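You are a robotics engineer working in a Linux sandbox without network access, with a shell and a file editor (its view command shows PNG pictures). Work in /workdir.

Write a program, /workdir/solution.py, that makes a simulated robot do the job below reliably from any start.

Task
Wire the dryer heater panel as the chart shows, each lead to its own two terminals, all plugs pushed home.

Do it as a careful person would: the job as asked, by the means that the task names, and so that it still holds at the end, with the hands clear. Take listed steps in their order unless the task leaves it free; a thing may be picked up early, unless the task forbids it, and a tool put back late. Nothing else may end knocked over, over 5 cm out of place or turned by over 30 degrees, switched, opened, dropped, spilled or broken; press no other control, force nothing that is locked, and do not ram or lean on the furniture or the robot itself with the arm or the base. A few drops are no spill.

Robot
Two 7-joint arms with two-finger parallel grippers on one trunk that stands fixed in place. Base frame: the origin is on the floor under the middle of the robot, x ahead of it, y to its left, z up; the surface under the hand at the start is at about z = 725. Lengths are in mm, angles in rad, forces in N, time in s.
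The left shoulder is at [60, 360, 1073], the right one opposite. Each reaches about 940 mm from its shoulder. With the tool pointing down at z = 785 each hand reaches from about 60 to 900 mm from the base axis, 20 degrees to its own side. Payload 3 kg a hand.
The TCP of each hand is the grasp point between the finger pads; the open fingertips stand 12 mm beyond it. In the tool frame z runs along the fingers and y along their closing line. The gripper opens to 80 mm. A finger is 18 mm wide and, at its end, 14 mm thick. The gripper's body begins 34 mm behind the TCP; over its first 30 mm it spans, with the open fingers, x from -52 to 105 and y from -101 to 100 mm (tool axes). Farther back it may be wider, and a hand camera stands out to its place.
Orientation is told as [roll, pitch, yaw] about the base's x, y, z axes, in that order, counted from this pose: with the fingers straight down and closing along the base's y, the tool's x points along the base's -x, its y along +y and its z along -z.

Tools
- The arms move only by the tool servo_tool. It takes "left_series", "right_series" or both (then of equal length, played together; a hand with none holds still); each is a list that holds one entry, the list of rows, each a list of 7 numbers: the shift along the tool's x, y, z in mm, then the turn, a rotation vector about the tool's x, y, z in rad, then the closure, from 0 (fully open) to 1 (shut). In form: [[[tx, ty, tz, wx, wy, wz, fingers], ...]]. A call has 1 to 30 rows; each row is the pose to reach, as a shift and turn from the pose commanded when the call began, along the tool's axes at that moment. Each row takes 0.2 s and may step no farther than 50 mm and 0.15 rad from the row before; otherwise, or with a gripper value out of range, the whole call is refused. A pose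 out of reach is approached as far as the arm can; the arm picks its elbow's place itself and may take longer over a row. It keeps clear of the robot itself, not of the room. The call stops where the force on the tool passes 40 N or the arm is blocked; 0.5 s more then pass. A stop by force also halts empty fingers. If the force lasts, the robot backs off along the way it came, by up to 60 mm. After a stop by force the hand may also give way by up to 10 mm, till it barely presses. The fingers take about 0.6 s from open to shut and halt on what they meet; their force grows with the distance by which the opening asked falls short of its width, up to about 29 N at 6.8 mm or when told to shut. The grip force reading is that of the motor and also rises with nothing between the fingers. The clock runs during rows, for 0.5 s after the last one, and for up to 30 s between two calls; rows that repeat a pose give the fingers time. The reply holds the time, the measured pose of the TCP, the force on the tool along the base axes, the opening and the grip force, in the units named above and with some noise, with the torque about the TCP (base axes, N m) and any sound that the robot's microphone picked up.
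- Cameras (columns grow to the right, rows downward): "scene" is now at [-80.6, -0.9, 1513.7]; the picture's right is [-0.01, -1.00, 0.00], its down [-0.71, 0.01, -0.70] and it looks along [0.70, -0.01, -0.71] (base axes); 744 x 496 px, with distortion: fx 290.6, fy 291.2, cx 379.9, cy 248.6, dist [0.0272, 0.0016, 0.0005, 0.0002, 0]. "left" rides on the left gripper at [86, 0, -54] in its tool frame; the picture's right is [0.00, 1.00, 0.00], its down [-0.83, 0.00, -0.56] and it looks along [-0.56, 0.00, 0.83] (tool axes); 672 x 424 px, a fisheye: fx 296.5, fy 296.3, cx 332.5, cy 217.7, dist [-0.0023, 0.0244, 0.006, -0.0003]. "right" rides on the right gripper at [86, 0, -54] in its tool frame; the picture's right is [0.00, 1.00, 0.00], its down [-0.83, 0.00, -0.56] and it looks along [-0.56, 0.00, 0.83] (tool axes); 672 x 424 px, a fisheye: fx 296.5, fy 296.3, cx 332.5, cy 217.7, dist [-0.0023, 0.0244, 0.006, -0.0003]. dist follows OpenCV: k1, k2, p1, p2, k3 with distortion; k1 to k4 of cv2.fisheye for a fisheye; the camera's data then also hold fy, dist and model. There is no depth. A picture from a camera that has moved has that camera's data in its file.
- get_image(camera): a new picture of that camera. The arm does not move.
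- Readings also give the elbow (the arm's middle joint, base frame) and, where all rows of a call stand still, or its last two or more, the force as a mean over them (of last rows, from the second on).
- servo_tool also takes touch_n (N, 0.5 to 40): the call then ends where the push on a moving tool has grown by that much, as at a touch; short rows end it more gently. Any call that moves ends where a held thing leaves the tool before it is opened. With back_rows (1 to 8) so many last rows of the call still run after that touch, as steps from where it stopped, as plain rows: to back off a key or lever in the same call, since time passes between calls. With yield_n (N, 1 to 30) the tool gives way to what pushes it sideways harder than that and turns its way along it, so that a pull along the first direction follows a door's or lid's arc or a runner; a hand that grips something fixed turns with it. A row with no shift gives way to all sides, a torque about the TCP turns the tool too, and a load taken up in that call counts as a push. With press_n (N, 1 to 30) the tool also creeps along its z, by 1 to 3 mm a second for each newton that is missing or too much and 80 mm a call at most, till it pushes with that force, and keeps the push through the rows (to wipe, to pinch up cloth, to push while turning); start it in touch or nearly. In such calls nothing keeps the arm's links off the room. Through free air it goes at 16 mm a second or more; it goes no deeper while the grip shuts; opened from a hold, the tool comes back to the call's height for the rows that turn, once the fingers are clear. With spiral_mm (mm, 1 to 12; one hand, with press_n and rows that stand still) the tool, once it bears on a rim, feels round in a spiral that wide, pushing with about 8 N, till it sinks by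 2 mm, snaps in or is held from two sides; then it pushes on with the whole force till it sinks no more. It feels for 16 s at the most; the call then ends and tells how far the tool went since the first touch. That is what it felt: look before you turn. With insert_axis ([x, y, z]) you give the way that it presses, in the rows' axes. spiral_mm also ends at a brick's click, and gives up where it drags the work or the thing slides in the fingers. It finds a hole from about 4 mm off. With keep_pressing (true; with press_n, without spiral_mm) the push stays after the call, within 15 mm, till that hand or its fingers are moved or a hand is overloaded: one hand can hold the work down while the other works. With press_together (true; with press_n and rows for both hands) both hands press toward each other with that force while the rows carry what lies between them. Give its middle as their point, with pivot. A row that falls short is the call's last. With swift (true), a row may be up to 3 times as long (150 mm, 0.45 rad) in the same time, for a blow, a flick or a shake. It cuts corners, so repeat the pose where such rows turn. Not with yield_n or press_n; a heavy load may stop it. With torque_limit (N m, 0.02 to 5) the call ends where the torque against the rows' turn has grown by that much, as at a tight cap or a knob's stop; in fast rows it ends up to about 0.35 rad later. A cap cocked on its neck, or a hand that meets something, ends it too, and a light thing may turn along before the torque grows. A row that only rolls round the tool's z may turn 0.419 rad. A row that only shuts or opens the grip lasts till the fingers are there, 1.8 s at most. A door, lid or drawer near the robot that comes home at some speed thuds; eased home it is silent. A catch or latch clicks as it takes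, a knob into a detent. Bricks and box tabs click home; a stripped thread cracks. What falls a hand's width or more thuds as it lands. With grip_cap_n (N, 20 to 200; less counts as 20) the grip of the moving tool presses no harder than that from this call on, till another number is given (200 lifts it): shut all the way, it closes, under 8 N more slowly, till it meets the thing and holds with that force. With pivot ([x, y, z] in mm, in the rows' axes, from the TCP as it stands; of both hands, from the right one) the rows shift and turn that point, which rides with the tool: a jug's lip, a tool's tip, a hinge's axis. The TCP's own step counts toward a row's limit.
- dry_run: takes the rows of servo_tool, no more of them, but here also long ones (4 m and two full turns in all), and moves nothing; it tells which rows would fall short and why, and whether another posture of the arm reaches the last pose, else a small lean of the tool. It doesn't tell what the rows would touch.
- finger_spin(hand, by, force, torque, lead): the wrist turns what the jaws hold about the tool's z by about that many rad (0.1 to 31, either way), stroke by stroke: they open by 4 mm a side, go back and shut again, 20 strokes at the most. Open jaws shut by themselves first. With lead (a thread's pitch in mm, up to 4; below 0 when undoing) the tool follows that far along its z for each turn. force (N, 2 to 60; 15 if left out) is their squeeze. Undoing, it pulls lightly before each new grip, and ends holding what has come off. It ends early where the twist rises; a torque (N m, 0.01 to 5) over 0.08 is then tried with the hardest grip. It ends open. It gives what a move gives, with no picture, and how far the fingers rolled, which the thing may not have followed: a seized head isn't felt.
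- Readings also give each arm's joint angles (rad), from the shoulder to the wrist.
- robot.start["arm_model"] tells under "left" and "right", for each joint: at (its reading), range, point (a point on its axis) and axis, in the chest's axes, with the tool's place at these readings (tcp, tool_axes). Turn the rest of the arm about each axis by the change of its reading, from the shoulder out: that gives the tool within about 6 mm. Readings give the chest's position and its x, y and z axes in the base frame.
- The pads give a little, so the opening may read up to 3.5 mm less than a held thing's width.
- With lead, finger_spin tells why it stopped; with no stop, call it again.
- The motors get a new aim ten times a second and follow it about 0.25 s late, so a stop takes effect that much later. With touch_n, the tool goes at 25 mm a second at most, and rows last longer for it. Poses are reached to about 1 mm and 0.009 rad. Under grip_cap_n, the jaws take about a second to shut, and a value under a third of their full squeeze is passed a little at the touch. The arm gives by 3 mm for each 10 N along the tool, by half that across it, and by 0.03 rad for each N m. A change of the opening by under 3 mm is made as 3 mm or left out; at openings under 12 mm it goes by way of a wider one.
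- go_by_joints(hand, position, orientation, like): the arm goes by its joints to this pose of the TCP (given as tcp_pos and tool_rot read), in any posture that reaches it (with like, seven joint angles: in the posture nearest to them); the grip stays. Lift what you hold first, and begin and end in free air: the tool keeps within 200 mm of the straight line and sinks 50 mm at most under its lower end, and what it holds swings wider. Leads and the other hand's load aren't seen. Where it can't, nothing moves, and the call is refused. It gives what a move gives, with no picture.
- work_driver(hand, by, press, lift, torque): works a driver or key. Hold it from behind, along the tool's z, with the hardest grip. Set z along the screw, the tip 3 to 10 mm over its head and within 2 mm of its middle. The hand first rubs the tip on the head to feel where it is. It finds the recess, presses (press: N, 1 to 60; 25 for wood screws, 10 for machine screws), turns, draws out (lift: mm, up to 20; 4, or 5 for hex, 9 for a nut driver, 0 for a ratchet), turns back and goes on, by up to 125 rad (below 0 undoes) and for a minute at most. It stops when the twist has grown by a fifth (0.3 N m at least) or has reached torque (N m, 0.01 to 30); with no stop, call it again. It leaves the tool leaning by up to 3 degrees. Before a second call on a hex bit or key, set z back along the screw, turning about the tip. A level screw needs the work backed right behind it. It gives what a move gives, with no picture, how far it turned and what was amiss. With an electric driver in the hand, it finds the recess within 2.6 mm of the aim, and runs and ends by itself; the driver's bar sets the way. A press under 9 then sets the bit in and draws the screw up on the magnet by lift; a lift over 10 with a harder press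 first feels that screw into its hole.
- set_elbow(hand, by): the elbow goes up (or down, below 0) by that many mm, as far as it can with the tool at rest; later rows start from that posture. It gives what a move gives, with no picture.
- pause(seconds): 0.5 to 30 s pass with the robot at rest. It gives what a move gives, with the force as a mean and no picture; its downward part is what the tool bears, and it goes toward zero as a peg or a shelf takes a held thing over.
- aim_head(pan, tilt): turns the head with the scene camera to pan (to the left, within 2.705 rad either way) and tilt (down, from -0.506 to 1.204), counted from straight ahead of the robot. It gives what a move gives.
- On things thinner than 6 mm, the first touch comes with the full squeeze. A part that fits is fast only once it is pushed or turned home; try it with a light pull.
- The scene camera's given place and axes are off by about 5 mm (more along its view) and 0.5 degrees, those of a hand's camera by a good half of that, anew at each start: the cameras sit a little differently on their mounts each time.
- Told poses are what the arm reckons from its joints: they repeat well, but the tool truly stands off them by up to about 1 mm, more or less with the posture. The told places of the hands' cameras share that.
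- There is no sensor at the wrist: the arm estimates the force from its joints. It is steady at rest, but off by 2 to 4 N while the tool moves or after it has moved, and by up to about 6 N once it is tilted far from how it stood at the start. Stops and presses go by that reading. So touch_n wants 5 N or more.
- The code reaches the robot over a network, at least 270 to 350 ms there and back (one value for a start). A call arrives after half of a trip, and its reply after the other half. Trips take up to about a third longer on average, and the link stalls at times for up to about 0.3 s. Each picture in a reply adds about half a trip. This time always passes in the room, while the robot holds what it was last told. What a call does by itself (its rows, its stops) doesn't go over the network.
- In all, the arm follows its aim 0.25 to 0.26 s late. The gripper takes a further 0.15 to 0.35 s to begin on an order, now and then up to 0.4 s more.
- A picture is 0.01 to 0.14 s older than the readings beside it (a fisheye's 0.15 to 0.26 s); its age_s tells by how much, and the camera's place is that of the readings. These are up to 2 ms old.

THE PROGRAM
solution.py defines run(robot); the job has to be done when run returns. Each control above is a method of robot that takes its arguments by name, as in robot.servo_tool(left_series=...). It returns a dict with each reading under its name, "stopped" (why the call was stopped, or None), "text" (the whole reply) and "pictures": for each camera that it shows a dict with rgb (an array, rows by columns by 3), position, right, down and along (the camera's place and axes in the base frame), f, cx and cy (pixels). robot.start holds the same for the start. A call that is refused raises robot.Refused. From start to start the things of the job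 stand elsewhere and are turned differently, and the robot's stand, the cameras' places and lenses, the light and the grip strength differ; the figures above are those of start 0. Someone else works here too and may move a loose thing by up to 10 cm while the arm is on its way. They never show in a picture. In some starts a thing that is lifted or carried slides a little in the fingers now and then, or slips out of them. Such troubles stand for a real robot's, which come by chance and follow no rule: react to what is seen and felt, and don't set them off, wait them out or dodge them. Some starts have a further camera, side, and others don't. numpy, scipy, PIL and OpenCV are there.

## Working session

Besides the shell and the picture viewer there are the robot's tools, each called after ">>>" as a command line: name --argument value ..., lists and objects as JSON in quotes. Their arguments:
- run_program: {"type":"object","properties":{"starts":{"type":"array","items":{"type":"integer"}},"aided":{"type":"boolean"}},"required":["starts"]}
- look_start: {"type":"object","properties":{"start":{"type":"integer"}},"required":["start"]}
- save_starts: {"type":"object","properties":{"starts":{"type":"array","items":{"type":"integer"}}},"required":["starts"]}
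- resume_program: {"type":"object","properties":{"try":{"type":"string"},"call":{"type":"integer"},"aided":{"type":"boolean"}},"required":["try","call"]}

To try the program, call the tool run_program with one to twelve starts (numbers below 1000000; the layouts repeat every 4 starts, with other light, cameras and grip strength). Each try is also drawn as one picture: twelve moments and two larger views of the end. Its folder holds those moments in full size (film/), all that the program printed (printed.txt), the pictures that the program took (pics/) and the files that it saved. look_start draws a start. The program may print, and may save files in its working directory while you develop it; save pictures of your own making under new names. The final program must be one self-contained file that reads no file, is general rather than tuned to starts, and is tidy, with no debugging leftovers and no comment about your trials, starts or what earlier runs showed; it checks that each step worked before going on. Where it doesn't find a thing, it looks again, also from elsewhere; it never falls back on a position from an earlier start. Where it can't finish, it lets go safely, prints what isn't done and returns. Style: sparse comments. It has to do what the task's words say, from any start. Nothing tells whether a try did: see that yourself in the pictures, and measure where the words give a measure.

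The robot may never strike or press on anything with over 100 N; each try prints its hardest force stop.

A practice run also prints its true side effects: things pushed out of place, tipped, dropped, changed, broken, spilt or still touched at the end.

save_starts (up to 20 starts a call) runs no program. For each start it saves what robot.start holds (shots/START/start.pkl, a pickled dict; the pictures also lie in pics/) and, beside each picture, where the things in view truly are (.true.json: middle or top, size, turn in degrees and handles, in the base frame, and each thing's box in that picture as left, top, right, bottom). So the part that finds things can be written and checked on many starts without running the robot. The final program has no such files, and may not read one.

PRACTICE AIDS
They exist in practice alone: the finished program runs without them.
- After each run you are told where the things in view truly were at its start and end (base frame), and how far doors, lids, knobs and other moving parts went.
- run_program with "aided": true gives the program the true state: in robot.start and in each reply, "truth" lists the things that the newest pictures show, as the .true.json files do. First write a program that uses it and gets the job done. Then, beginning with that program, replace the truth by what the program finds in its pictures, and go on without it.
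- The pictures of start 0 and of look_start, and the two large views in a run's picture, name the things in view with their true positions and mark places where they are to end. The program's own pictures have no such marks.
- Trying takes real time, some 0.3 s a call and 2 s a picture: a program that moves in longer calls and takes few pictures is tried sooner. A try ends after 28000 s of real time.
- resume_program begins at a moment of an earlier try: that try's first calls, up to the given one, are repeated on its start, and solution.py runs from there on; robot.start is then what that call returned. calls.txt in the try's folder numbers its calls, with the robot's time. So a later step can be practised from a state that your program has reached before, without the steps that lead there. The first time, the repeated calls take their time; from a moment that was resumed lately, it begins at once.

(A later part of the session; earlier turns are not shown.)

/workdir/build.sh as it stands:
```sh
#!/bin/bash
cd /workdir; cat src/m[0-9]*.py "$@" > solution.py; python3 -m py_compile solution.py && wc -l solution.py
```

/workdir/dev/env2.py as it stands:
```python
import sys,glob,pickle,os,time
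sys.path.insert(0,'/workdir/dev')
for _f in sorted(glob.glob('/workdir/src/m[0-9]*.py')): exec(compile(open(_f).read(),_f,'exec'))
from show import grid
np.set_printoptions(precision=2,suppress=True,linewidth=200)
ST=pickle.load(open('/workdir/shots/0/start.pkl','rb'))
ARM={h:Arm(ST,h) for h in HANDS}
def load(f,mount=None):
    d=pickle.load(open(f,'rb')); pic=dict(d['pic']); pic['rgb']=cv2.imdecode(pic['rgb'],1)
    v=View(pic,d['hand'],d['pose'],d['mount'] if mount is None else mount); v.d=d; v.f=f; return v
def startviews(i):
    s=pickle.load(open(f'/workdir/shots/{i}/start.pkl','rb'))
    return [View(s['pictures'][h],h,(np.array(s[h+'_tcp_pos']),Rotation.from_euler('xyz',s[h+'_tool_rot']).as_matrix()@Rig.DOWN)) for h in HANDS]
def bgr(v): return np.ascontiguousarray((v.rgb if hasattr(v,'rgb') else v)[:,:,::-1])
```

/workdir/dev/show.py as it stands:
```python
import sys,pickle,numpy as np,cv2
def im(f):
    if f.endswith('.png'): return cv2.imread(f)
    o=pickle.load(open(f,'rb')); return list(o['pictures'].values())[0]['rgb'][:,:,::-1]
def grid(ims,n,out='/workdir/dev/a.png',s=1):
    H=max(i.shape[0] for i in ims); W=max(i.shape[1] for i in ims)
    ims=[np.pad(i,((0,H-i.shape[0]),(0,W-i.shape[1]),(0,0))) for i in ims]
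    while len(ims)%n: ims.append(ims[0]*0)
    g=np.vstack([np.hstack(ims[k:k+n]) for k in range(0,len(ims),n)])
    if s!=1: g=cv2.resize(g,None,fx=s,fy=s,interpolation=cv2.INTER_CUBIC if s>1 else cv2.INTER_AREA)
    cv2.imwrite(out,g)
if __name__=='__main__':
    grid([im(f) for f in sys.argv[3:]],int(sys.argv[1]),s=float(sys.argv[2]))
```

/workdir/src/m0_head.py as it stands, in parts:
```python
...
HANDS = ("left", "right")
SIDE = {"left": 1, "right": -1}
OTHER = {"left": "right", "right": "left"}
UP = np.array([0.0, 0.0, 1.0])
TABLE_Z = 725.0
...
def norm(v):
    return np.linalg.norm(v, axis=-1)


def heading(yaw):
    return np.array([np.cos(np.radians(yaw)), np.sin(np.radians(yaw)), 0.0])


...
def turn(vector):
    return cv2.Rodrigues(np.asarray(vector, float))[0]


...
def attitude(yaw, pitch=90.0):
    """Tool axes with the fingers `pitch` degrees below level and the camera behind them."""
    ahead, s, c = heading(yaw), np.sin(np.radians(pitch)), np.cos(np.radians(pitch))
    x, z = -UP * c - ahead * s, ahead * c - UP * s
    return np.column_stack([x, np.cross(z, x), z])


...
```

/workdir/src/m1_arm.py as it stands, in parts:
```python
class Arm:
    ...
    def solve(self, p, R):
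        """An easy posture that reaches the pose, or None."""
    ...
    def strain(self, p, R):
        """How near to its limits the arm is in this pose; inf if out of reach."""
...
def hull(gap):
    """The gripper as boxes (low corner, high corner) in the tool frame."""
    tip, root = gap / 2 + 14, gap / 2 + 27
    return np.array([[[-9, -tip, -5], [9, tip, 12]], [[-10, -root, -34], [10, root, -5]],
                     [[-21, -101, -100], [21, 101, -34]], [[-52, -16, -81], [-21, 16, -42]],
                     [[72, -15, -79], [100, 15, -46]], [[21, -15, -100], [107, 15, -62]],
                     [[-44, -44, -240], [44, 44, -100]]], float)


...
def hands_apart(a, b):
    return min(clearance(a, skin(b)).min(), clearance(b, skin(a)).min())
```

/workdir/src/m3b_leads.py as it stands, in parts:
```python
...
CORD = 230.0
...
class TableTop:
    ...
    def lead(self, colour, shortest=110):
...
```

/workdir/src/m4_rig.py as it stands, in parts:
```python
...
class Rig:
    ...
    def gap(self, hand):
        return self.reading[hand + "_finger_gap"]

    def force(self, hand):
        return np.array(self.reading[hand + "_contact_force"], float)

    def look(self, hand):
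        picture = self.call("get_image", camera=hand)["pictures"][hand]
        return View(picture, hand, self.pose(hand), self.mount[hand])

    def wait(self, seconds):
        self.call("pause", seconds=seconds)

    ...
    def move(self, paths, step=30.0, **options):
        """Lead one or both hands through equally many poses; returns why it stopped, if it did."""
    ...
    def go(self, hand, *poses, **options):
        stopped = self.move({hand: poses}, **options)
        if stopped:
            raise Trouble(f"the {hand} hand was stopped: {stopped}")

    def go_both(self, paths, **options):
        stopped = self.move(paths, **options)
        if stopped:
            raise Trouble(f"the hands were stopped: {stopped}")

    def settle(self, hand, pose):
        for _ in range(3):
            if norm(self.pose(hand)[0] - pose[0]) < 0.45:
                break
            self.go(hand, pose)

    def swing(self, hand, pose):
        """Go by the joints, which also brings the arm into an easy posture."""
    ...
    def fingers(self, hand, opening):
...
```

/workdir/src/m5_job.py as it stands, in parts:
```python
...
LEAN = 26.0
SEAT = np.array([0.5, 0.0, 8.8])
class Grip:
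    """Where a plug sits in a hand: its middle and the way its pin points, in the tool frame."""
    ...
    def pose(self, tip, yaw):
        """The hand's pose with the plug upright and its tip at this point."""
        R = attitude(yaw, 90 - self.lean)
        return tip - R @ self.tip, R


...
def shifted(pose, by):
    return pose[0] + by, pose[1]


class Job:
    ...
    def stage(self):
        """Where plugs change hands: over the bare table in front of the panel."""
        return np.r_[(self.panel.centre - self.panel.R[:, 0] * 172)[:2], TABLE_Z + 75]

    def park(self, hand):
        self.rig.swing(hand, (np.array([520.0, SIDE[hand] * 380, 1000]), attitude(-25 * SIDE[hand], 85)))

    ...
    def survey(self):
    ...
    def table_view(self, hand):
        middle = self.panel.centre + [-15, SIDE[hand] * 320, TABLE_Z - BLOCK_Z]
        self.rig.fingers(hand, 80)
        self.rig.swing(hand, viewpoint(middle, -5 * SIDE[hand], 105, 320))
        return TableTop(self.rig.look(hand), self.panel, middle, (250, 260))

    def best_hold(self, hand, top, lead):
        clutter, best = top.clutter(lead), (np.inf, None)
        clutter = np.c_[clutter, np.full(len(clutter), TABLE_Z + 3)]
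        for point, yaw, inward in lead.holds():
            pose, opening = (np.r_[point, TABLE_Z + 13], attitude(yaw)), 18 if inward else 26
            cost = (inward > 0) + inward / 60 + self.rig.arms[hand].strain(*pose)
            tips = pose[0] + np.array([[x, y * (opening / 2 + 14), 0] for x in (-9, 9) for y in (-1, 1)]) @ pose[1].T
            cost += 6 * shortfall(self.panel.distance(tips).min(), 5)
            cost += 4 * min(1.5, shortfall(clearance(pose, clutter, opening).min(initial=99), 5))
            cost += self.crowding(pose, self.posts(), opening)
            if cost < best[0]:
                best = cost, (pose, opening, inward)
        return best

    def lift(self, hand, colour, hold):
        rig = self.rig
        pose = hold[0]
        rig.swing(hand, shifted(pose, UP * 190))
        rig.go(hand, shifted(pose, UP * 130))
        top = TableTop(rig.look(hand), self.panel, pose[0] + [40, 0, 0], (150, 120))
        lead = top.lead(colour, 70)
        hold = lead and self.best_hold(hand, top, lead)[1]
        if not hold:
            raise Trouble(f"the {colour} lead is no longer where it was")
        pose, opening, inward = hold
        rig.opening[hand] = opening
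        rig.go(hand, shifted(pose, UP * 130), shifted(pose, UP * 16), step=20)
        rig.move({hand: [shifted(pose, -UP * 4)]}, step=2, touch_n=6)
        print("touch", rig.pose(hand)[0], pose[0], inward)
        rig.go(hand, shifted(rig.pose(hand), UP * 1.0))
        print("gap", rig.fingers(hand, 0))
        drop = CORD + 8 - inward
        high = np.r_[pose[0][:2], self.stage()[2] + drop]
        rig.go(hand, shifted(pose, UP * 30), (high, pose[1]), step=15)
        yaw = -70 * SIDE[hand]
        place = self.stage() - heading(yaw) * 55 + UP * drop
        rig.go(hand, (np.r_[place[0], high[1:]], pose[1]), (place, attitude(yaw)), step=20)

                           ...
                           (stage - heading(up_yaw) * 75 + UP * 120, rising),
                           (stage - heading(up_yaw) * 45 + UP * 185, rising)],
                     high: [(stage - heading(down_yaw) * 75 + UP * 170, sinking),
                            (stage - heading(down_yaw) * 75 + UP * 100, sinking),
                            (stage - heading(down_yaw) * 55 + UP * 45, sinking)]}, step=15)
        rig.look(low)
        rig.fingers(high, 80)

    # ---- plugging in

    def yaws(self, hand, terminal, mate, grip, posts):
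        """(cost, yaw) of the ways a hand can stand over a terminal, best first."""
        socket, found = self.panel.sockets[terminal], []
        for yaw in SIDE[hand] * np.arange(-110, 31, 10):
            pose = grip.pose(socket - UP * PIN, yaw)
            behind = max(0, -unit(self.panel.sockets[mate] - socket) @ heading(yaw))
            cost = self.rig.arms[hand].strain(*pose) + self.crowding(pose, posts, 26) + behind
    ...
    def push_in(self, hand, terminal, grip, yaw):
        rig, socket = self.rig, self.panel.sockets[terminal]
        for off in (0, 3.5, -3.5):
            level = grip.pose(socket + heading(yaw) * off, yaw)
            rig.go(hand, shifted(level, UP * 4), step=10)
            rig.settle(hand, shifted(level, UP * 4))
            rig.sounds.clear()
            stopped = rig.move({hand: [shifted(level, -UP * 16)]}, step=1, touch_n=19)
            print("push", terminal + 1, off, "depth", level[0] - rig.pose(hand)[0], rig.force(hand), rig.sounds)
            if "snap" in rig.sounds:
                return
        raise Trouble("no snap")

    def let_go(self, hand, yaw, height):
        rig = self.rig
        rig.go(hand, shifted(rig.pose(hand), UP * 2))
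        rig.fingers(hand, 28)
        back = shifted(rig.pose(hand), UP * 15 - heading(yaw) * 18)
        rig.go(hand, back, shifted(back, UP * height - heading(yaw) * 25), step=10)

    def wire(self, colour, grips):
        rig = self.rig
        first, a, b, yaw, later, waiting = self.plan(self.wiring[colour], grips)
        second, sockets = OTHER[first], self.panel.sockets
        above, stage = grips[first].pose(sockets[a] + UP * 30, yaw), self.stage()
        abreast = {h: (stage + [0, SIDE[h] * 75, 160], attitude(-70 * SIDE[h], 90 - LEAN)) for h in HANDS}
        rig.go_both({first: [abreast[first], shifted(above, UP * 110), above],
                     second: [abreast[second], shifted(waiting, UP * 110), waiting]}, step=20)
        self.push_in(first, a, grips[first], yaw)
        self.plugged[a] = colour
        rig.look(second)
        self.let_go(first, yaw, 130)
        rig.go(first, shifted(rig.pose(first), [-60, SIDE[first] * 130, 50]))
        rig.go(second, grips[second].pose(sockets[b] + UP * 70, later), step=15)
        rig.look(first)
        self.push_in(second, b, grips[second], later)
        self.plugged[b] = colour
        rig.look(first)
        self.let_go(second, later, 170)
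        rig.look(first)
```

View /workdir/dev/a.png

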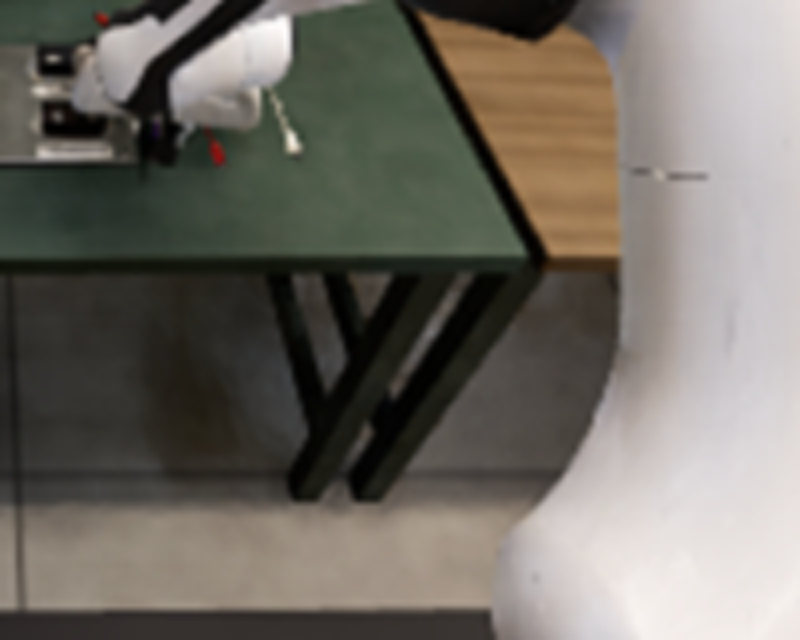

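```bash
cd /workdir; sed -i 's/\[\[-44, -44, -240\], \[44, 44, -100\]\]/[[-46, -46, -290], [46, 46, -100]]/' src/m1_arm.py; cat > dev/t5.py <<'E'
exec(open('/workdir/dev/env2.py').read())
S=np.array([568,29,795.])
def P(h,back,up,yaw,pitch,lat=0): 
    y=-yaw*SIDE[h]; return (S-heading(y)*back+UP*up,attitude(y,pitch))
for hold in ('left','right'):
    t=OTHER[hold]
    for name,H in [('top55',P(hold,50,238,55,90)),('top70',P(hold,50,238,70,90)),('topcord',P(hold,50,185,55,90)),('pin55',P(hold,42,185,55,64)),('pin70',P(hold,42,185,70,64))]:
        print(hold,name,round(ARM[hold].strain(*H),2),[round(hands_apart(H,T)) for T in (P(t,85,55,85,80),P(t,75,65,85,85),P(t,5,5,85,64),P(t,5,5,85,75),P(t,-20,5,85,64),P(t,5,5,70,64))])
    for T in (P(t,85,55,85,80),P(t,5,5,85,64),P(t,5,5,85,52),P(t,5,5,70,52),P(t,80,-10,85,80),P(t,80,160,75,64),P(t,42,185,55,64)): print('  ',ARM[t].solve(*T))
print(hands_apart(P('left',80,-10,85,80),P('right',80,-10,85,80)),hands_apart(P('left',75,160,75,64),P('right',75,160,75,64)))
E
python3 dev/t5.py
```

```text
left top55 0.01 [58, 26, 60, 19, 45, 39]
left top70 0.01 [68, 37, 71, 22, 49, 60]
left topcord 0.01 [51, 21, 41, 5, 23, 27]
left pin55 0.04 [61, 42, 43, 12, 20, 34]
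left pin70 0.03 [75, 50, 50, 21, 28, 43]
   [ 0.2   0.44  0.32  2.16  0.02  0.46 -1.02]
   [ 0.17  0.69  0.47  2.04  0.37  0.22 -1.33]
   [ 0.22  0.68  0.44  1.99  1.16  0.29 -2.06]
   [-0.12  0.86  0.67  2.15 -0.27 -0.17 -0.69]
   [ 0.21  0.61  0.31  2.12 -0.08  0.35 -0.96]
   [ 0.21  0.16  0.35  2.29  0.63  0.44 -1.31]
   [ 0.25  0.15  0.39  2.3   0.32  0.29 -0.62]
right top55 0.01 [58, 26, 60, 19, 45, 39]
right top70 0.01 [68, 37, 71, 22, 49, 60]
right topcord 0.01 [51, 21, 41, 5, 23, 27]
right pin55 0.04 [61, 42, 43, 12, 20, 34]
right pin70 0.03 [75, 50, 50, 21, 28, 43]
   [ 0.15  0.38  0.29  2.26  0.12  0.44 -1.18]
   [ 0.13  0.61  0.44  2.13  0.61  0.24 -1.6 ]
   [ 0.18  0.61  0.36  2.08  1.25  0.37 -2.19]
   [-0.31  0.85  0.73  2.25 -0.34 -0.16 -0.74]
   [ 0.14  0.55  0.29  2.22  0.03  0.31 -1.12]
   [ 0.17  0.09  0.29  2.36  0.71  0.49 -1.47]
   [ 0.22  0.06  0.34  2.39  0.51  0.31 -0.86]
69.1028417486594 81.8856098126331
```

```bash
cd /workdir; python3 - <<'E'
s=open('/workdir/src/m5_job.py').read()
s=s.replace('''[:2], TABLE_Z + 75]
''','''[:2], TABLE_Z + 70]

    def station(self, hand, back, up, facing, pitch):
        """A pose on the hand's own side of the stage, facing it."""
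        yaw = -facing * SIDE[hand]
        return self.stage() - heading(yaw) * back + UP * up, attitude(yaw, pitch)
''')
s=s.replace('''            cost = (inward > 0) + inward / 60 + self''','''            cost = (inward > 0) + inward / 60 + abs(yaw) / 180 + self''')
a=s.index('        rig.move({hand: [shifted(pose, -UP * 4)]}'); b=s.index('    # ---- plugging in')
s=s[:a]+'''        rig.move({hand: [shifted(pose, -UP * 3)]}, step=2, touch_n=12)
        print("touch", rig.pose(hand)[0], pose[0], inward, rig.force(hand))
        rig.go(hand, shifted(rig.pose(hand), UP * (0.3 if inward else 1.0)))
        print("gap", rig.fingers(hand, 0))
        place = self.station(hand, 50, CORD + 4 - inward, 65, 90)
        high = np.r_[pose[0][:2], place[0][2]]
        rig.go(hand, shifted(pose, UP * 30), (high, pose[1]), (np.r_[place[0][0], high[1:]], pose[1]), place, step=18)

    # ---- taking a hanging plug

    def take(self, hand, colour):
        rig, yaw = self.rig, -85 * SIDE[hand]
        ahead, left = heading(yaw), heading(yaw + 90)
        rig.opening[hand] = 80
        watch = self.station(hand, 85, 55, 85, 80)
        if norm(rig.pose(hand)[0] - watch[0]) > 150:
            rig.swing(hand, self.station(hand, 170, 130, 85, 80))
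        rig.go(hand, watch)
        middle, axis = self.hanging(hand, colour)
        R = turn(ahead * np.radians(10) * SIDE[hand]) @ attitude(yaw, 90 - LEAN)
        goal = (middle - R @ SEAT - left * 11 * SIDE[hand], R)
        rig.opening[hand] = 64
        rig.go(hand, shifted(goal, -ahead * 60))
        rig.go(hand, goal, step=8)
        rig.settle(hand, goal)
        self.before(hand, colour)
        print("gap", rig.fingers(hand, 0))
        self.before(hand, colour)

    def swap(self, low):
        """The lower hand rises; the other sinks and lets its end hang."""
        rig, high = self.rig, OTHER[low]
        rig.go_both({low: [self.station(low, *s, 90 - LEAN) for s in ((70, 30, 80), (70, 120, 75), (42, 185, 65))],
                     high: [self.station(high, *s) for s in ((70, 170, 70, 80), (70, 100, 80, 70), (55, 45, 85, 70))]},
                    step=15)
        rig.fingers(high, 80)

    def abreast(self, low):
        high = OTHER[low]
        self.rig.go_both({low: [self.station(low, *s) for s in ((45, 0, 85, 66), (75, -10, 85, 80))],
                          high: [self.station(high, *s) for s in ((70, 110, 80, 66), (75, -10, 85, 80))]}, step=15)

'''+s[b:]
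s=s.replace("shifted(level, -UP * 16)]}, step=1, touch_n=19","shifted(level, -UP * 26)]}, step=1.1, touch_n=25")
s=s.replace('''        abreast = {h: (stage + [0, SIDE[h] * 75, 160], attitude(-70 * SIDE[h], 90 - LEAN)) for h in HANDS}''','''        abreast = {h: self.station(h, 75, 160, 75, 70) for h in HANDS}''').replace("above, stage = grips[first].pose(sockets[a] + UP * 30, yaw), self.stage()","above = grips[first].pose(sockets[a] + UP * 30, yaw)")
s=s.replace("        rig.go(hand, shifted(rig.pose(hand), UP * 2))\n        rig.fingers(hand, 28)","        rig.go(hand, rig.pose(hand), step=4)\n        rig.fingers(hand, 28)")
s=s.replace("            rig.sounds.clear()\n","            rig.sounds.clear()\n            self.before(hand, None, 'hover')\n")
open('/workdir/src/m5_job.py','w').write(s)
E
cat > dev/x2.py <<'E'
def truth_plugs(rig,colour):
    return [t for t in rig.truth if t['name']==colour+' plug']
def _hanging(self,hand,colour):
    rig=self.rig; rig.note=colour; out=[]
    for w in (2,4,4):
        rig.wait(w)
        rig.look(OTHER[hand],'hang'); T=truth_plugs(rig,colour); rig.look(hand,'hang'); T=truth_plugs(rig,colour)+T
        t=min(T,key=lambda t:round(t['centre'][2]/20)); out+=[t['centre']-self.stage(),t['tilt']]
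    print('hanging',*out)
    return np.array(t['centre']),-UP
Job.hanging=_hanging
def _measure(self,hand,colour,tag='held'):
    rig=self.rig; rig.look(hand,tag); p,R=rig.pose(hand); colour=colour or rig.note
    t=min(truth_plugs(rig,colour),key=lambda t:norm(t['centre']-p)); m=R.T@(t['centre']-p)
    print(tag,hand,m,'tilt',t['tilt'],'gap',rig.gap(hand)); return Grip(m,t['tilt']+10)
Job.before=lambda s,h,c,tag='grasp':_measure(s,h,c,tag)
def run(robot):
    job=Job(robot); rig=job.rig; job.survey(); print(job.panel.centre)
    job.wiring={c:(a-1,b-1) for c,a,b in (('purple',8,9),('blue',5,10),('orange',4,11),('yellow',6,12),('red',2,3),('white',1,7))}
    for colour in job.wiring:
        hand='left' if colour in('blue','yellow','orange') else 'right'
        print('=====',colour,rig.n,rig.reading['t'])
        top=job.table_view(hand); cost,hold=job.best_hold(hand,top,top.lead(colour)); print('hold cost',cost)
        job.lift(hand,colour,hold)
        job.take(OTHER[hand],colour)
        job.swap(OTHER[hand]); job.take(hand,colour); job.abreast(hand)
        grips={h:_measure(job,h,colour) for h in HANDS}
        job.wire(colour,grips)
        for h in HANDS: job.park(h)
E
./build.sh src/dbg.py dev/x2.py
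```

```text
858 solution.py
```

>>> run_program --starts '[0,1,2,3]' --aided true

```text
start 0: the program crashed; ended at 97 s after 51 calls; force stops 0; side effects: heater purple lead b is still touched; heater purple lead is still touched; picture: runs/016_start0/film.png
truly, at the start (base frame, mm): red lead middle [766.0, -244.0, 728.0]; red plug middle [640.0, -283.0, 730.0], turned -173.0 degrees; red plug middle [882.0, -177.0, 730.0], turned -150.0 degrees; orange lead middle [742.0, 393.0, 728.0]; orange plug middle [609.0, 413.0, 730.0], turned 178.0 degrees; orange plug middle [875.0, 374.0, 730.0], turned 164.0 degrees; yellow lead middle [787.0, 302.0, 728.0]; yellow plug middle [652.0, 296.0, 730.0], turned -171.0 degrees; yellow plug middle [921.0, 309.0, 730.0], turned 176.0 degrees; blue lead middle [694.0, 272.0, 728.0]; blue plug middle [559.0, 267.0, 730.0], turned -170.0 degrees; blue plug middle [828.0, 278.0, 730.0], turned 177.0 degrees; purple lead middle [790.0, -241.0, 729.0]; purple plug middle [658.0, -212.0, 730.0], turned 160.0 degrees; purple plug middle [923.0, -261.0, 730.0], turned -174.0 degrees; white lead middle [792.0, -363.0, 728.0]
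truly, at the end (base frame, mm): red lead middle [765.0, -242.0, 728.0]; red plug middle [639.0, -283.0, 730.0], turned -170.0 degrees; red plug middle [883.0, -177.0, 730.0], turned -154.0 degrees; orange lead middle [742.0, 393.0, 728.0]; orange plug middle [609.0, 413.0, 730.0], turned 178.0 degrees; yellow lead middle [787.0, 302.0, 728.0]; yellow plug middle [652.0, 296.0, 730.0], turned -171.0 degrees; yellow plug middle [921.0, 309.0, 730.0], turned 176.0 degrees; blue lead middle [694.0, 272.0, 728.0]; blue plug middle [559.0, 267.0, 730.0], turned -170.0 degrees; blue plug middle [828.0, 278.0, 730.0], turned 177.0 degrees; purple lead middle [551.0, 21.0, 903.0]; purple plug middle [531.0, -54.0, 980.0], turned -18.0 degrees; purple plug middle [551.0, 33.0, 775.0], turned 127.0 degrees; white lead middle [792.0, -363.0, 728.0]; white plug middle [658.0, -372.0, 730.0], turned -171.0 degrees
[739.1  29.4 762.2]
===== purple 21 41.2
hold cost 1.700063453472302
touch [ 697.3 -219.5  737.1] [ 697.2 -219.7  738. ] 36.0 [-0.5 -0.7  3.9]
gap 2.0
hanging [ -4.1  -4.  -23. ] 2 [ -5.1  -4.  -23. ] 2 [ -5.1  -4.  -23. ] 2
grasp left [ 1.1 10.7 10.7] tilt 2 gap 64.0
gap 10.1
grasp left [ 1.6 -0.2  9.3] tilt 11 gap 10.1
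   [51 servo_tool t=97.1] ['stops so far: 1', 'stopped in row 2 (left hand): the arm was blocked (arm near the other arm); the commanded pose is now the measured one']
Traceback (most recent call last):
  File "solution.py", line 855, in run
    job.swap(OTHER[hand]); job.take(hand,colour); job.abreast(hand)
    ~~~~~~~~^^^^^^^^^^^^^
  File "solution.py", line 700, in swap
    rig.go_both({low: [self.station(low, *s, 90 - LEAN) for s in ((70, 30, 80), (70, 120, 75), (42, 185, 65))],
    ~~~~~~~~~~~^^^^^^^^^^^^^^^^^^^^^^^^^^^^^^^^^^^^^^^^^^^^^^^^^^^^^^^^^^^^^^^^^^^^^^^^^^^^^^^^^^^^^^^^^^^^^^^^
  File "solution.py", line 512, in go_both
    raise Trouble(f"the hands were stopped: {stopped}")
<run_path>.Trouble: the hands were stopped: stopped in row 2 (left hand): the arm was blocked (arm near the other arm); the commanded pose is now the measured one

start 1: the program crashed; ended at 267 s after 138 calls; force stops 0; side effects: heater blue lead b is still touched; picture: runs/016_start1/film.png
truly, at the start (base frame, mm): red lead middle [771.0, -229.0, 729.0]; red plug middle [646.0, -280.0, 730.0], turned -166.0 degrees; red plug middle [895.0, -177.0, 730.0], turned -156.0 degrees; orange lead middle [770.0, 429.0, 728.0]; orange plug middle [636.0, 444.0, 730.0], turned -180.0 degrees; orange plug middle [904.0, 416.0, 730.0], turned 167.0 degrees; yellow lead middle [689.0, 289.0, 728.0]; yellow plug middle [554.0, 296.0, 730.0], turned -177.0 degrees; yellow plug middle [823.0, 283.0, 730.0], turned 170.0 degrees; blue lead middle [754.0, 327.0, 728.0]; blue plug middle [619.0, 333.0, 730.0], turned -175.0 degrees; blue plug middle [889.0, 323.0, 730.0], turned 172.0 degrees; purple lead middle [765.0, -235.0, 728.0]; purple plug middle [632.0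, -218.0, 730.0], turned -171.0 degrees; purple plug middle [898.0, -251.0, 730.0], turned 172.0 degrees; white lead middle [678.0, -359.0, 728.0]
truly, at the end (base frame, mm): red lead middle [768.0, -237.0, 728.0]; red plug middle [641.0, -283.0, 730.0], turned -158.0 degrees; red plug middle [891.0, -182.0, 730.0], turned -160.0 degrees; orange lead middle [770.0, 429.0, 728.0]; orange plug middle [636.0, 444.0, 730.0], turned -180.0 degrees; orange plug middle [904.0, 416.0, 730.0], turned 167.0 degrees; yellow lead middle [689.0, 289.0, 728.0]; yellow plug middle [554.0, 296.0, 730.0], turned -177.0 degrees; blue lead middle [564.0, 24.0, 932.0]; blue plug middle [565.0, 25.0, 804.0], turned -114.0 degrees; blue plug middle [552.0, -6.0, 970.0], turned -85.0 degrees; purple lead middle [788.0, 102.0, 842.0]; purple plug middle [790.0, 49.0, 772.0], turned 97.0 degrees; purple plug middle [790.0, 161.0, 772.0], turned 60.0 degrees; white lead middle [678.0, -359.0, 728.0]; white plug middle [544.0, -371.0, 730.0], turned -170.0 degrees
[740.3  29.1 760.9]
===== purple 19 37.5
hold cost 0.0395300481424406
touch [ 634.3 -219.4  737.4] [ 635.1 -219.5  738. ] 0.0 [-2.2 -2.4  8.1]
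gap 10.8
hanging [ 8.7 12.8 -4. ] 2 [ 8.7 12.8 -4. ] 2 [ 8.7 12.8 -4. ] 2
grasp left [ 1.8 10.8 10.5] tilt 2 gap 64.0
gap 10.0
grasp left [ 1.2 -0.1  9.7] tilt 9 gap 10.0
hanging [-10.3   2.8   6. ] 2 [-10.3   2.8   6. ] 2 [-10.3   2.8   6. ] 2
grasp right [  1.5 -10.9  10.8] tilt 2 gap 63.6
gap 10.4
grasp right [ 2.9  0.4 11.3] tilt 10 gap 10.4
held left [1.4 0.4 9.1] tilt 14 gap 10.0
held right [ 2.2 -0.2 11.1] tilt 15 gap 10.0
plan 0.1640888372881048 ('left', 7, 8, np.int64(-90), np.int64(70)) [789.5  32.6 872.9] 78.17131381725463
hover left [0.7 0.1 9.6] tilt 0 gap 10.0
   [76 servo_tool t=146.9] ['heard: snap', 'stopped in row 25 (left hand): TOUCH']
push 8 0 depth [-0.  -1.1  9.1] [-1.5 -0.9  3.8] ['snap']
hover right [ 2.4  0.2 11.3] tilt 0 gap 10.0
   [86 servo_tool t=166.8] ['heard: snap', 'stopped in row 25 (right hand): TOUCH']
push 9 0 depth [ 0.1 -0.6  9.3] [0.2 1.3 6. ] ['snap']
===== blue 93 181.3
hold cost 0.025411688200454065
touch [622.8 330.6 737.1] [622.5 331.  738. ] 0.0 [-0.6  0.1  5.7]
gap 11.2
hanging [  5.7 -13.2  -2. ] 1 [  5.7 -13.2  -2. ] 1 [  5.7 -13.2  -2. ] 1
grasp right [  1.3 -10.7  11.4] tilt 1 gap 64.0
gap 10.0
grasp right [ 1.5  0.3 10.1] tilt 11 gap 10.0
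hanging [-3.3 -4.2  9. ] 3 [-3.3 -4.2  9. ] 3 [-3.3 -4.2  9. ] 3
   [138 servo_tool t=267.1] ['stops so far: 1', 'stopped in row 8 (left hand): the arm was blocked (arm near the other arm); the commanded pose is now the measured one']
Traceback (most recent call last):
  File "solution.py", line 855, in run
    job.swap(OTHER[hand]); job.take(hand,colour); job.abreast(hand)
                           ~~~~~~~~^^^^^^^^^^^^^
  File "solution.py", line 691, in take
    rig.go(hand, goal, step=8)
    ~~~~~~^^^^^^^^^^^^^^^^^^^^
  File "solution.py", line 507, in go
    raise Trouble(f"the {hand} hand was stopped: {stopped}")
<run_path>.Trouble: the left hand was stopped: stopped in row 8 (left hand): the arm was blocked (arm near the other arm); the commanded pose is now the measured one

start 2: the program crashed; ended at 265 s after 141 calls; force stops 1, the hardest at 40 N; side effects: heater blue lead b is still touched; picture: runs/016_start2/film.png
truly, at the start (base frame, mm): red lead middle [756.0, -323.0, 729.0]; red plug middle [631.0, -273.0, 730.0], turned 160.0 degrees; red plug middle [883.0, -367.0, 730.0], turned 164.0 degrees; orange lead middle [797.0, 425.0, 728.0]; orange plug middle [662.0, 429.0, 730.0], turned -175.0 degrees; orange plug middle [932.0, 421.0, 730.0], turned 171.0 degrees; yellow lead middle [703.0, 267.0, 728.0]; yellow plug middle [570.0, 246.0, 730.0], turned -165.0 degrees; yellow plug middle [836.0, 288.0, 730.0], turned -178.0 degrees; blue lead middle [772.0, 308.0, 728.0]; blue plug middle [638.0, 325.0, 730.0], turned -180.0 degrees; blue plug middle [906.0, 292.0, 730.0], turned 167.0 degrees; purple lead middle [679.0, -211.0, 728.0]; purple plug middle [548.0, -180.0, 730.0], turned 173.0 degrees; purple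 plug middle [811.0, -241.0, 730.0], turned 160.0 degrees; white lead middle [773.0, -304.0, 728.0]
truly, at the end (base frame, mm): red lead middle [756.0, -323.0, 729.0]; red plug middle [631.0, -273.0, 730.0], turned 160.0 degrees; red plug middle [883.0, -367.0, 730.0], turned 164.0 degrees; orange lead middle [797.0, 425.0, 728.0]; orange plug middle [662.0, 429.0, 730.0], turned -175.0 degrees; orange plug middle [932.0, 421.0, 730.0], turned 171.0 degrees; yellow lead middle [703.0, 267.0, 728.0]; yellow plug middle [570.0, 246.0, 730.0], turned -165.0 degrees; yellow plug middle [836.0, 288.0, 730.0], turned 179.0 degrees; blue lead middle [564.0, 23.0, 933.0]; blue plug middle [565.0, 23.0, 804.0], turned -115.0 degrees; blue plug middle [553.0, -7.0, 970.0], turned -84.0 degrees; purple lead middle [789.0, 102.0, 842.0]; purple plug middle [790.0, 49.0, 772.0], turned 98.0 degrees; purple plug middle [790.0, 161.0, 772.0], turned 60.0 degrees; white lead middle [773.0, -304.0, 728.0]
.1  1.3  5.9]
   [108 servo_tool t=198.9] ['stops so far: 1, the hardest at 40 N']
   [109 servo_tool t=200.3] ['stops so far: 1, the hardest at 40 N']
gap 10.9
   [110 servo_tool t=207.2] ['stops so far: 1, the hardest at 40 N']
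   [111 servo_tool t=209.4] ['stops so far: 1, the hardest at 40 N']
   [112 go_by_joints t=212.2] ['stops so far: 1, the hardest at 40 N']
   [113 servo_tool t=214.0] ['stops so far: 1, the hardest at 40 N']
   [114 pause t=216.8] ['stops so far: 1, the hardest at 40 N']
   [117 pause t=222.7] ['stops so far: 1, the hardest at 40 N']
   [120 pause t=228.6] ['stops so far: 1, the hardest at 40 N']
hanging [ 5.5 -9.3 -4. ] 2 [ 5.5 -9.3 -4. ] 2 [ 5.5 -9.3 -4. ] 2
   [123 servo_tool t=231.8] ['stops so far: 1, the hardest at 40 N']
   [124 servo_tool t=234.2] ['stops so far: 1, the hardest at 40 N']
grasp right [ 2.6 -9.9 10.4] tilt 2 gap 64.0
   [126 servo_tool t=236.6] ['stops so far: 1, the hardest at 40 N']
gap 9.9
grasp right [ 2.3 -0.4  9.9] tilt 12 gap 9.9
   [128 servo_tool t=241.4] ['stops so far: 1, the hardest at 40 N']
   [129 servo_tool t=243.4] ['stops so far: 1, the hardest at 40 N']
   [130 servo_tool t=244.7] ['stops so far: 1, the hardest at 40 N']
   [131 pause t=247.6] ['stops so far: 1, the hardest at 40 N']
   [134 pause t=253.5] ['stops so far: 1, the hardest at 40 N']
   [137 pause t=259.4] ['stops so far: 1, the hardest at 40 N']
hanging [-3.5 -6.3  9. ] 4 [-3.5 -6.3  9. ] 4 [-3.5 -6.3  9. ] 4
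   [140 servo_tool t=262.0] ['stops so far: 1, the hardest at 40 N']
   [141 servo_tool t=264.8] ['stops so far: 2, the hardest at 40 N', 'stopped in row 8 (left hand): the arm was blocked (arm near the other arm); the commanded pose is now the measured one']
Traceback (most recent call last):
  File "solution.py", line 855, in run
    job.swap(OTHER[hand]); job.take(hand,colour); job.abreast(hand)
                           ~~~~~~~~^^^^^^^^^^^^^
  File "solution.py", line 691, in take
    rig.go(hand, goal, step=8)
    ~~~~~~^^^^^^^^^^^^^^^^^^^^
  File "solution.py", line 507, in go
    raise Trouble(f"the {hand} hand was stopped: {stopped}")
<run_path>.Trouble: the left hand was stopped: stopped in row 8 (left hand): the arm was blocked (arm near the other arm); the commanded pose is now the measured one

start 3: the program crashed; ended at 791 s after 424 calls; force stops 1, the hardest at 40 N; side effects: heater white lead a is still touched; picture: runs/016_start3/film.png
truly, at the start (base frame, mm): red lead middle [679.0, -275.0, 728.0]; red plug middle [545.0, -266.0, 730.0], turned -177.0 degrees; red plug middle [814.0, -281.0, 730.0], turned 172.0 degrees; orange lead middle [766.0, 412.0, 728.0]; orange plug middle [635.0, 443.0, 730.0], turned 173.0 degrees; orange plug middle [898.0, 383.0, 730.0], turned 160.0 degrees; yellow lead middle [751.0, 272.0, 728.0]; yellow plug middle [620.0, 303.0, 730.0], turned 173.0 degrees; yellow plug middle [882.0, 241.0, 730.0], turned 159.0 degrees; blue lead middle [695.0, 376.0, 728.0]; blue plug middle [572.0, 431.0, 730.0], turned 164.0 degrees; blue plug middle [819.0, 323.0, 730.0], turned 151.0 degrees; purple lead middle [735.0, -226.0, 728.0]; purple plug middle [601.0, -219.0, 730.0], turned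 -176.0 degrees; purple plug middle [870.0, -232.0, 730.0], turned 170.0 degrees; white lead middle [707.0, -358.0, 728.0]
truly, at the end (base frame, mm): red lead middle [694.0, 103.0, 842.0]; red plug middle [690.0, 49.0, 772.0], turned 98.0 degrees; red plug middle [690.0, 161.0, 772.0], turned 70.0 degrees; orange lead middle [779.0, -12.0, 823.0]; orange plug middle [761.0, 70.0, 757.0], turned -106.0 degrees; orange plug middle [790.0, -101.0, 773.0], turned -50.0 degrees; yellow lead middle [746.0, -107.0, 813.0]; yellow plug middle [690.0, -140.0, 772.0], turned -131.0 degrees; yellow plug middle [790.0, -139.0, 772.0], turned -50.0 degrees; blue lead middle [724.0, -28.0, 820.0]; blue plug middle [790.0, 11.0, 772.0], turned -120.0 degrees; blue plug middle [690.0, -101.0, 772.0], turned -40.0 degrees; purple lead middle [783.0, 90.0, 819.0]; purple plug middle [790.0, 49.0, 772.0], turned 88.0 degrees; purple plug middle [790.0, 161.0, 772.0], turned 60.0 degrees; white lead middle [570.0, 32.0, 924.0]
hardest at 40 N']
   [396 servo_tool t=735.1] ['stops so far: 1, the hardest at 40 N']
   [397 servo_tool t=736.1] ['stops so far: 1, the hardest at 40 N']
   [398 servo_tool t=737.2] ['stops so far: 1, the hardest at 40 N']
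hover right [1.8 0.3 9.5] tilt 1 gap 10.1
   [400 servo_tool t=743.8] ['heard: snap', 'stops so far: 1, the hardest at 40 N', 'stopped in row 26 (right hand): TOUCH']
push 3 0 depth [ 0.7 -0.8 10.2] [1.2 2.6 3.5] ['snap']
   [402 servo_tool t=745.3] ['stops so far: 1, the hardest at 40 N']
   [403 servo_tool t=747.1] ['stops so far: 1, the hardest at 40 N']
   [404 servo_tool t=752.1] ['stops so far: 1, the hardest at 40 N']
   [406 go_by_joints t=755.3] ['stops so far: 1, the hardest at 40 N']
   [407 go_by_joints t=757.5] ['stops so far: 1, the hardest at 40 N']
===== white 407 757.5
   [408 servo_tool t=759.1] ['stops so far: 1, the hardest at 40 N']
   [409 go_by_joints t=761.8] ['stops so far: 1, the hardest at 40 N']
hold cost 0.12006020324917199
   [411 go_by_joints t=764.7] ['stops so far: 1, the hardest at 40 N']
   [412 servo_tool t=766.1] ['stops so far: 1, the hardest at 40 N']
   [414 servo_tool t=768.9] ['stops so far: 1, the hardest at 40 N']
   [415 servo_tool t=771.7] ['stops so far: 1, the hardest at 40 N']
touch [ 585.2 -315.5  737.4] [ 585.9 -315.7  738. ] 0.0 [-1.  -0.2  8.7]
   [416 servo_tool t=772.7] ['stops so far: 1, the hardest at 40 N']
   [417 servo_tool t=774.1] ['stops so far: 1, the hardest at 40 N']
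gap 11.0
   [418 servo_tool t=780.9] ['stops so far: 1, the hardest at 40 N']
   [419 servo_tool t=783.1] ['stops so far: 1, the hardest at 40 N']
   [420 go_by_joints t=785.3] ['stops so far: 1, the hardest at 40 N']
   [421 servo_tool t=786.9] ['stops so far: 1, the hardest at 40 N']
   [422 pause t=789.7] ['stops so far: 1, the hardest at 40 N']
Traceback (most recent call last):
  File "solution.py", line 854, in run
    job.take(OTHER[hand],colour)
    ~~~~~~~~^^^^^^^^^^^^^^^^^^^^
  File "solution.py", line 686, in take
    middle, axis = self.hanging(hand, colour)
                   ~~~~~~~~~~~~^^^^^^^^^^^^^^
  File "solution.py", line 837, in _hanging
    t=min(T,key=lambda t:round(t['centre'][2]/20)); out+=[t['centre']-self.stage(),t['tilt']]
ValueError: min() iterable argument is empty
```

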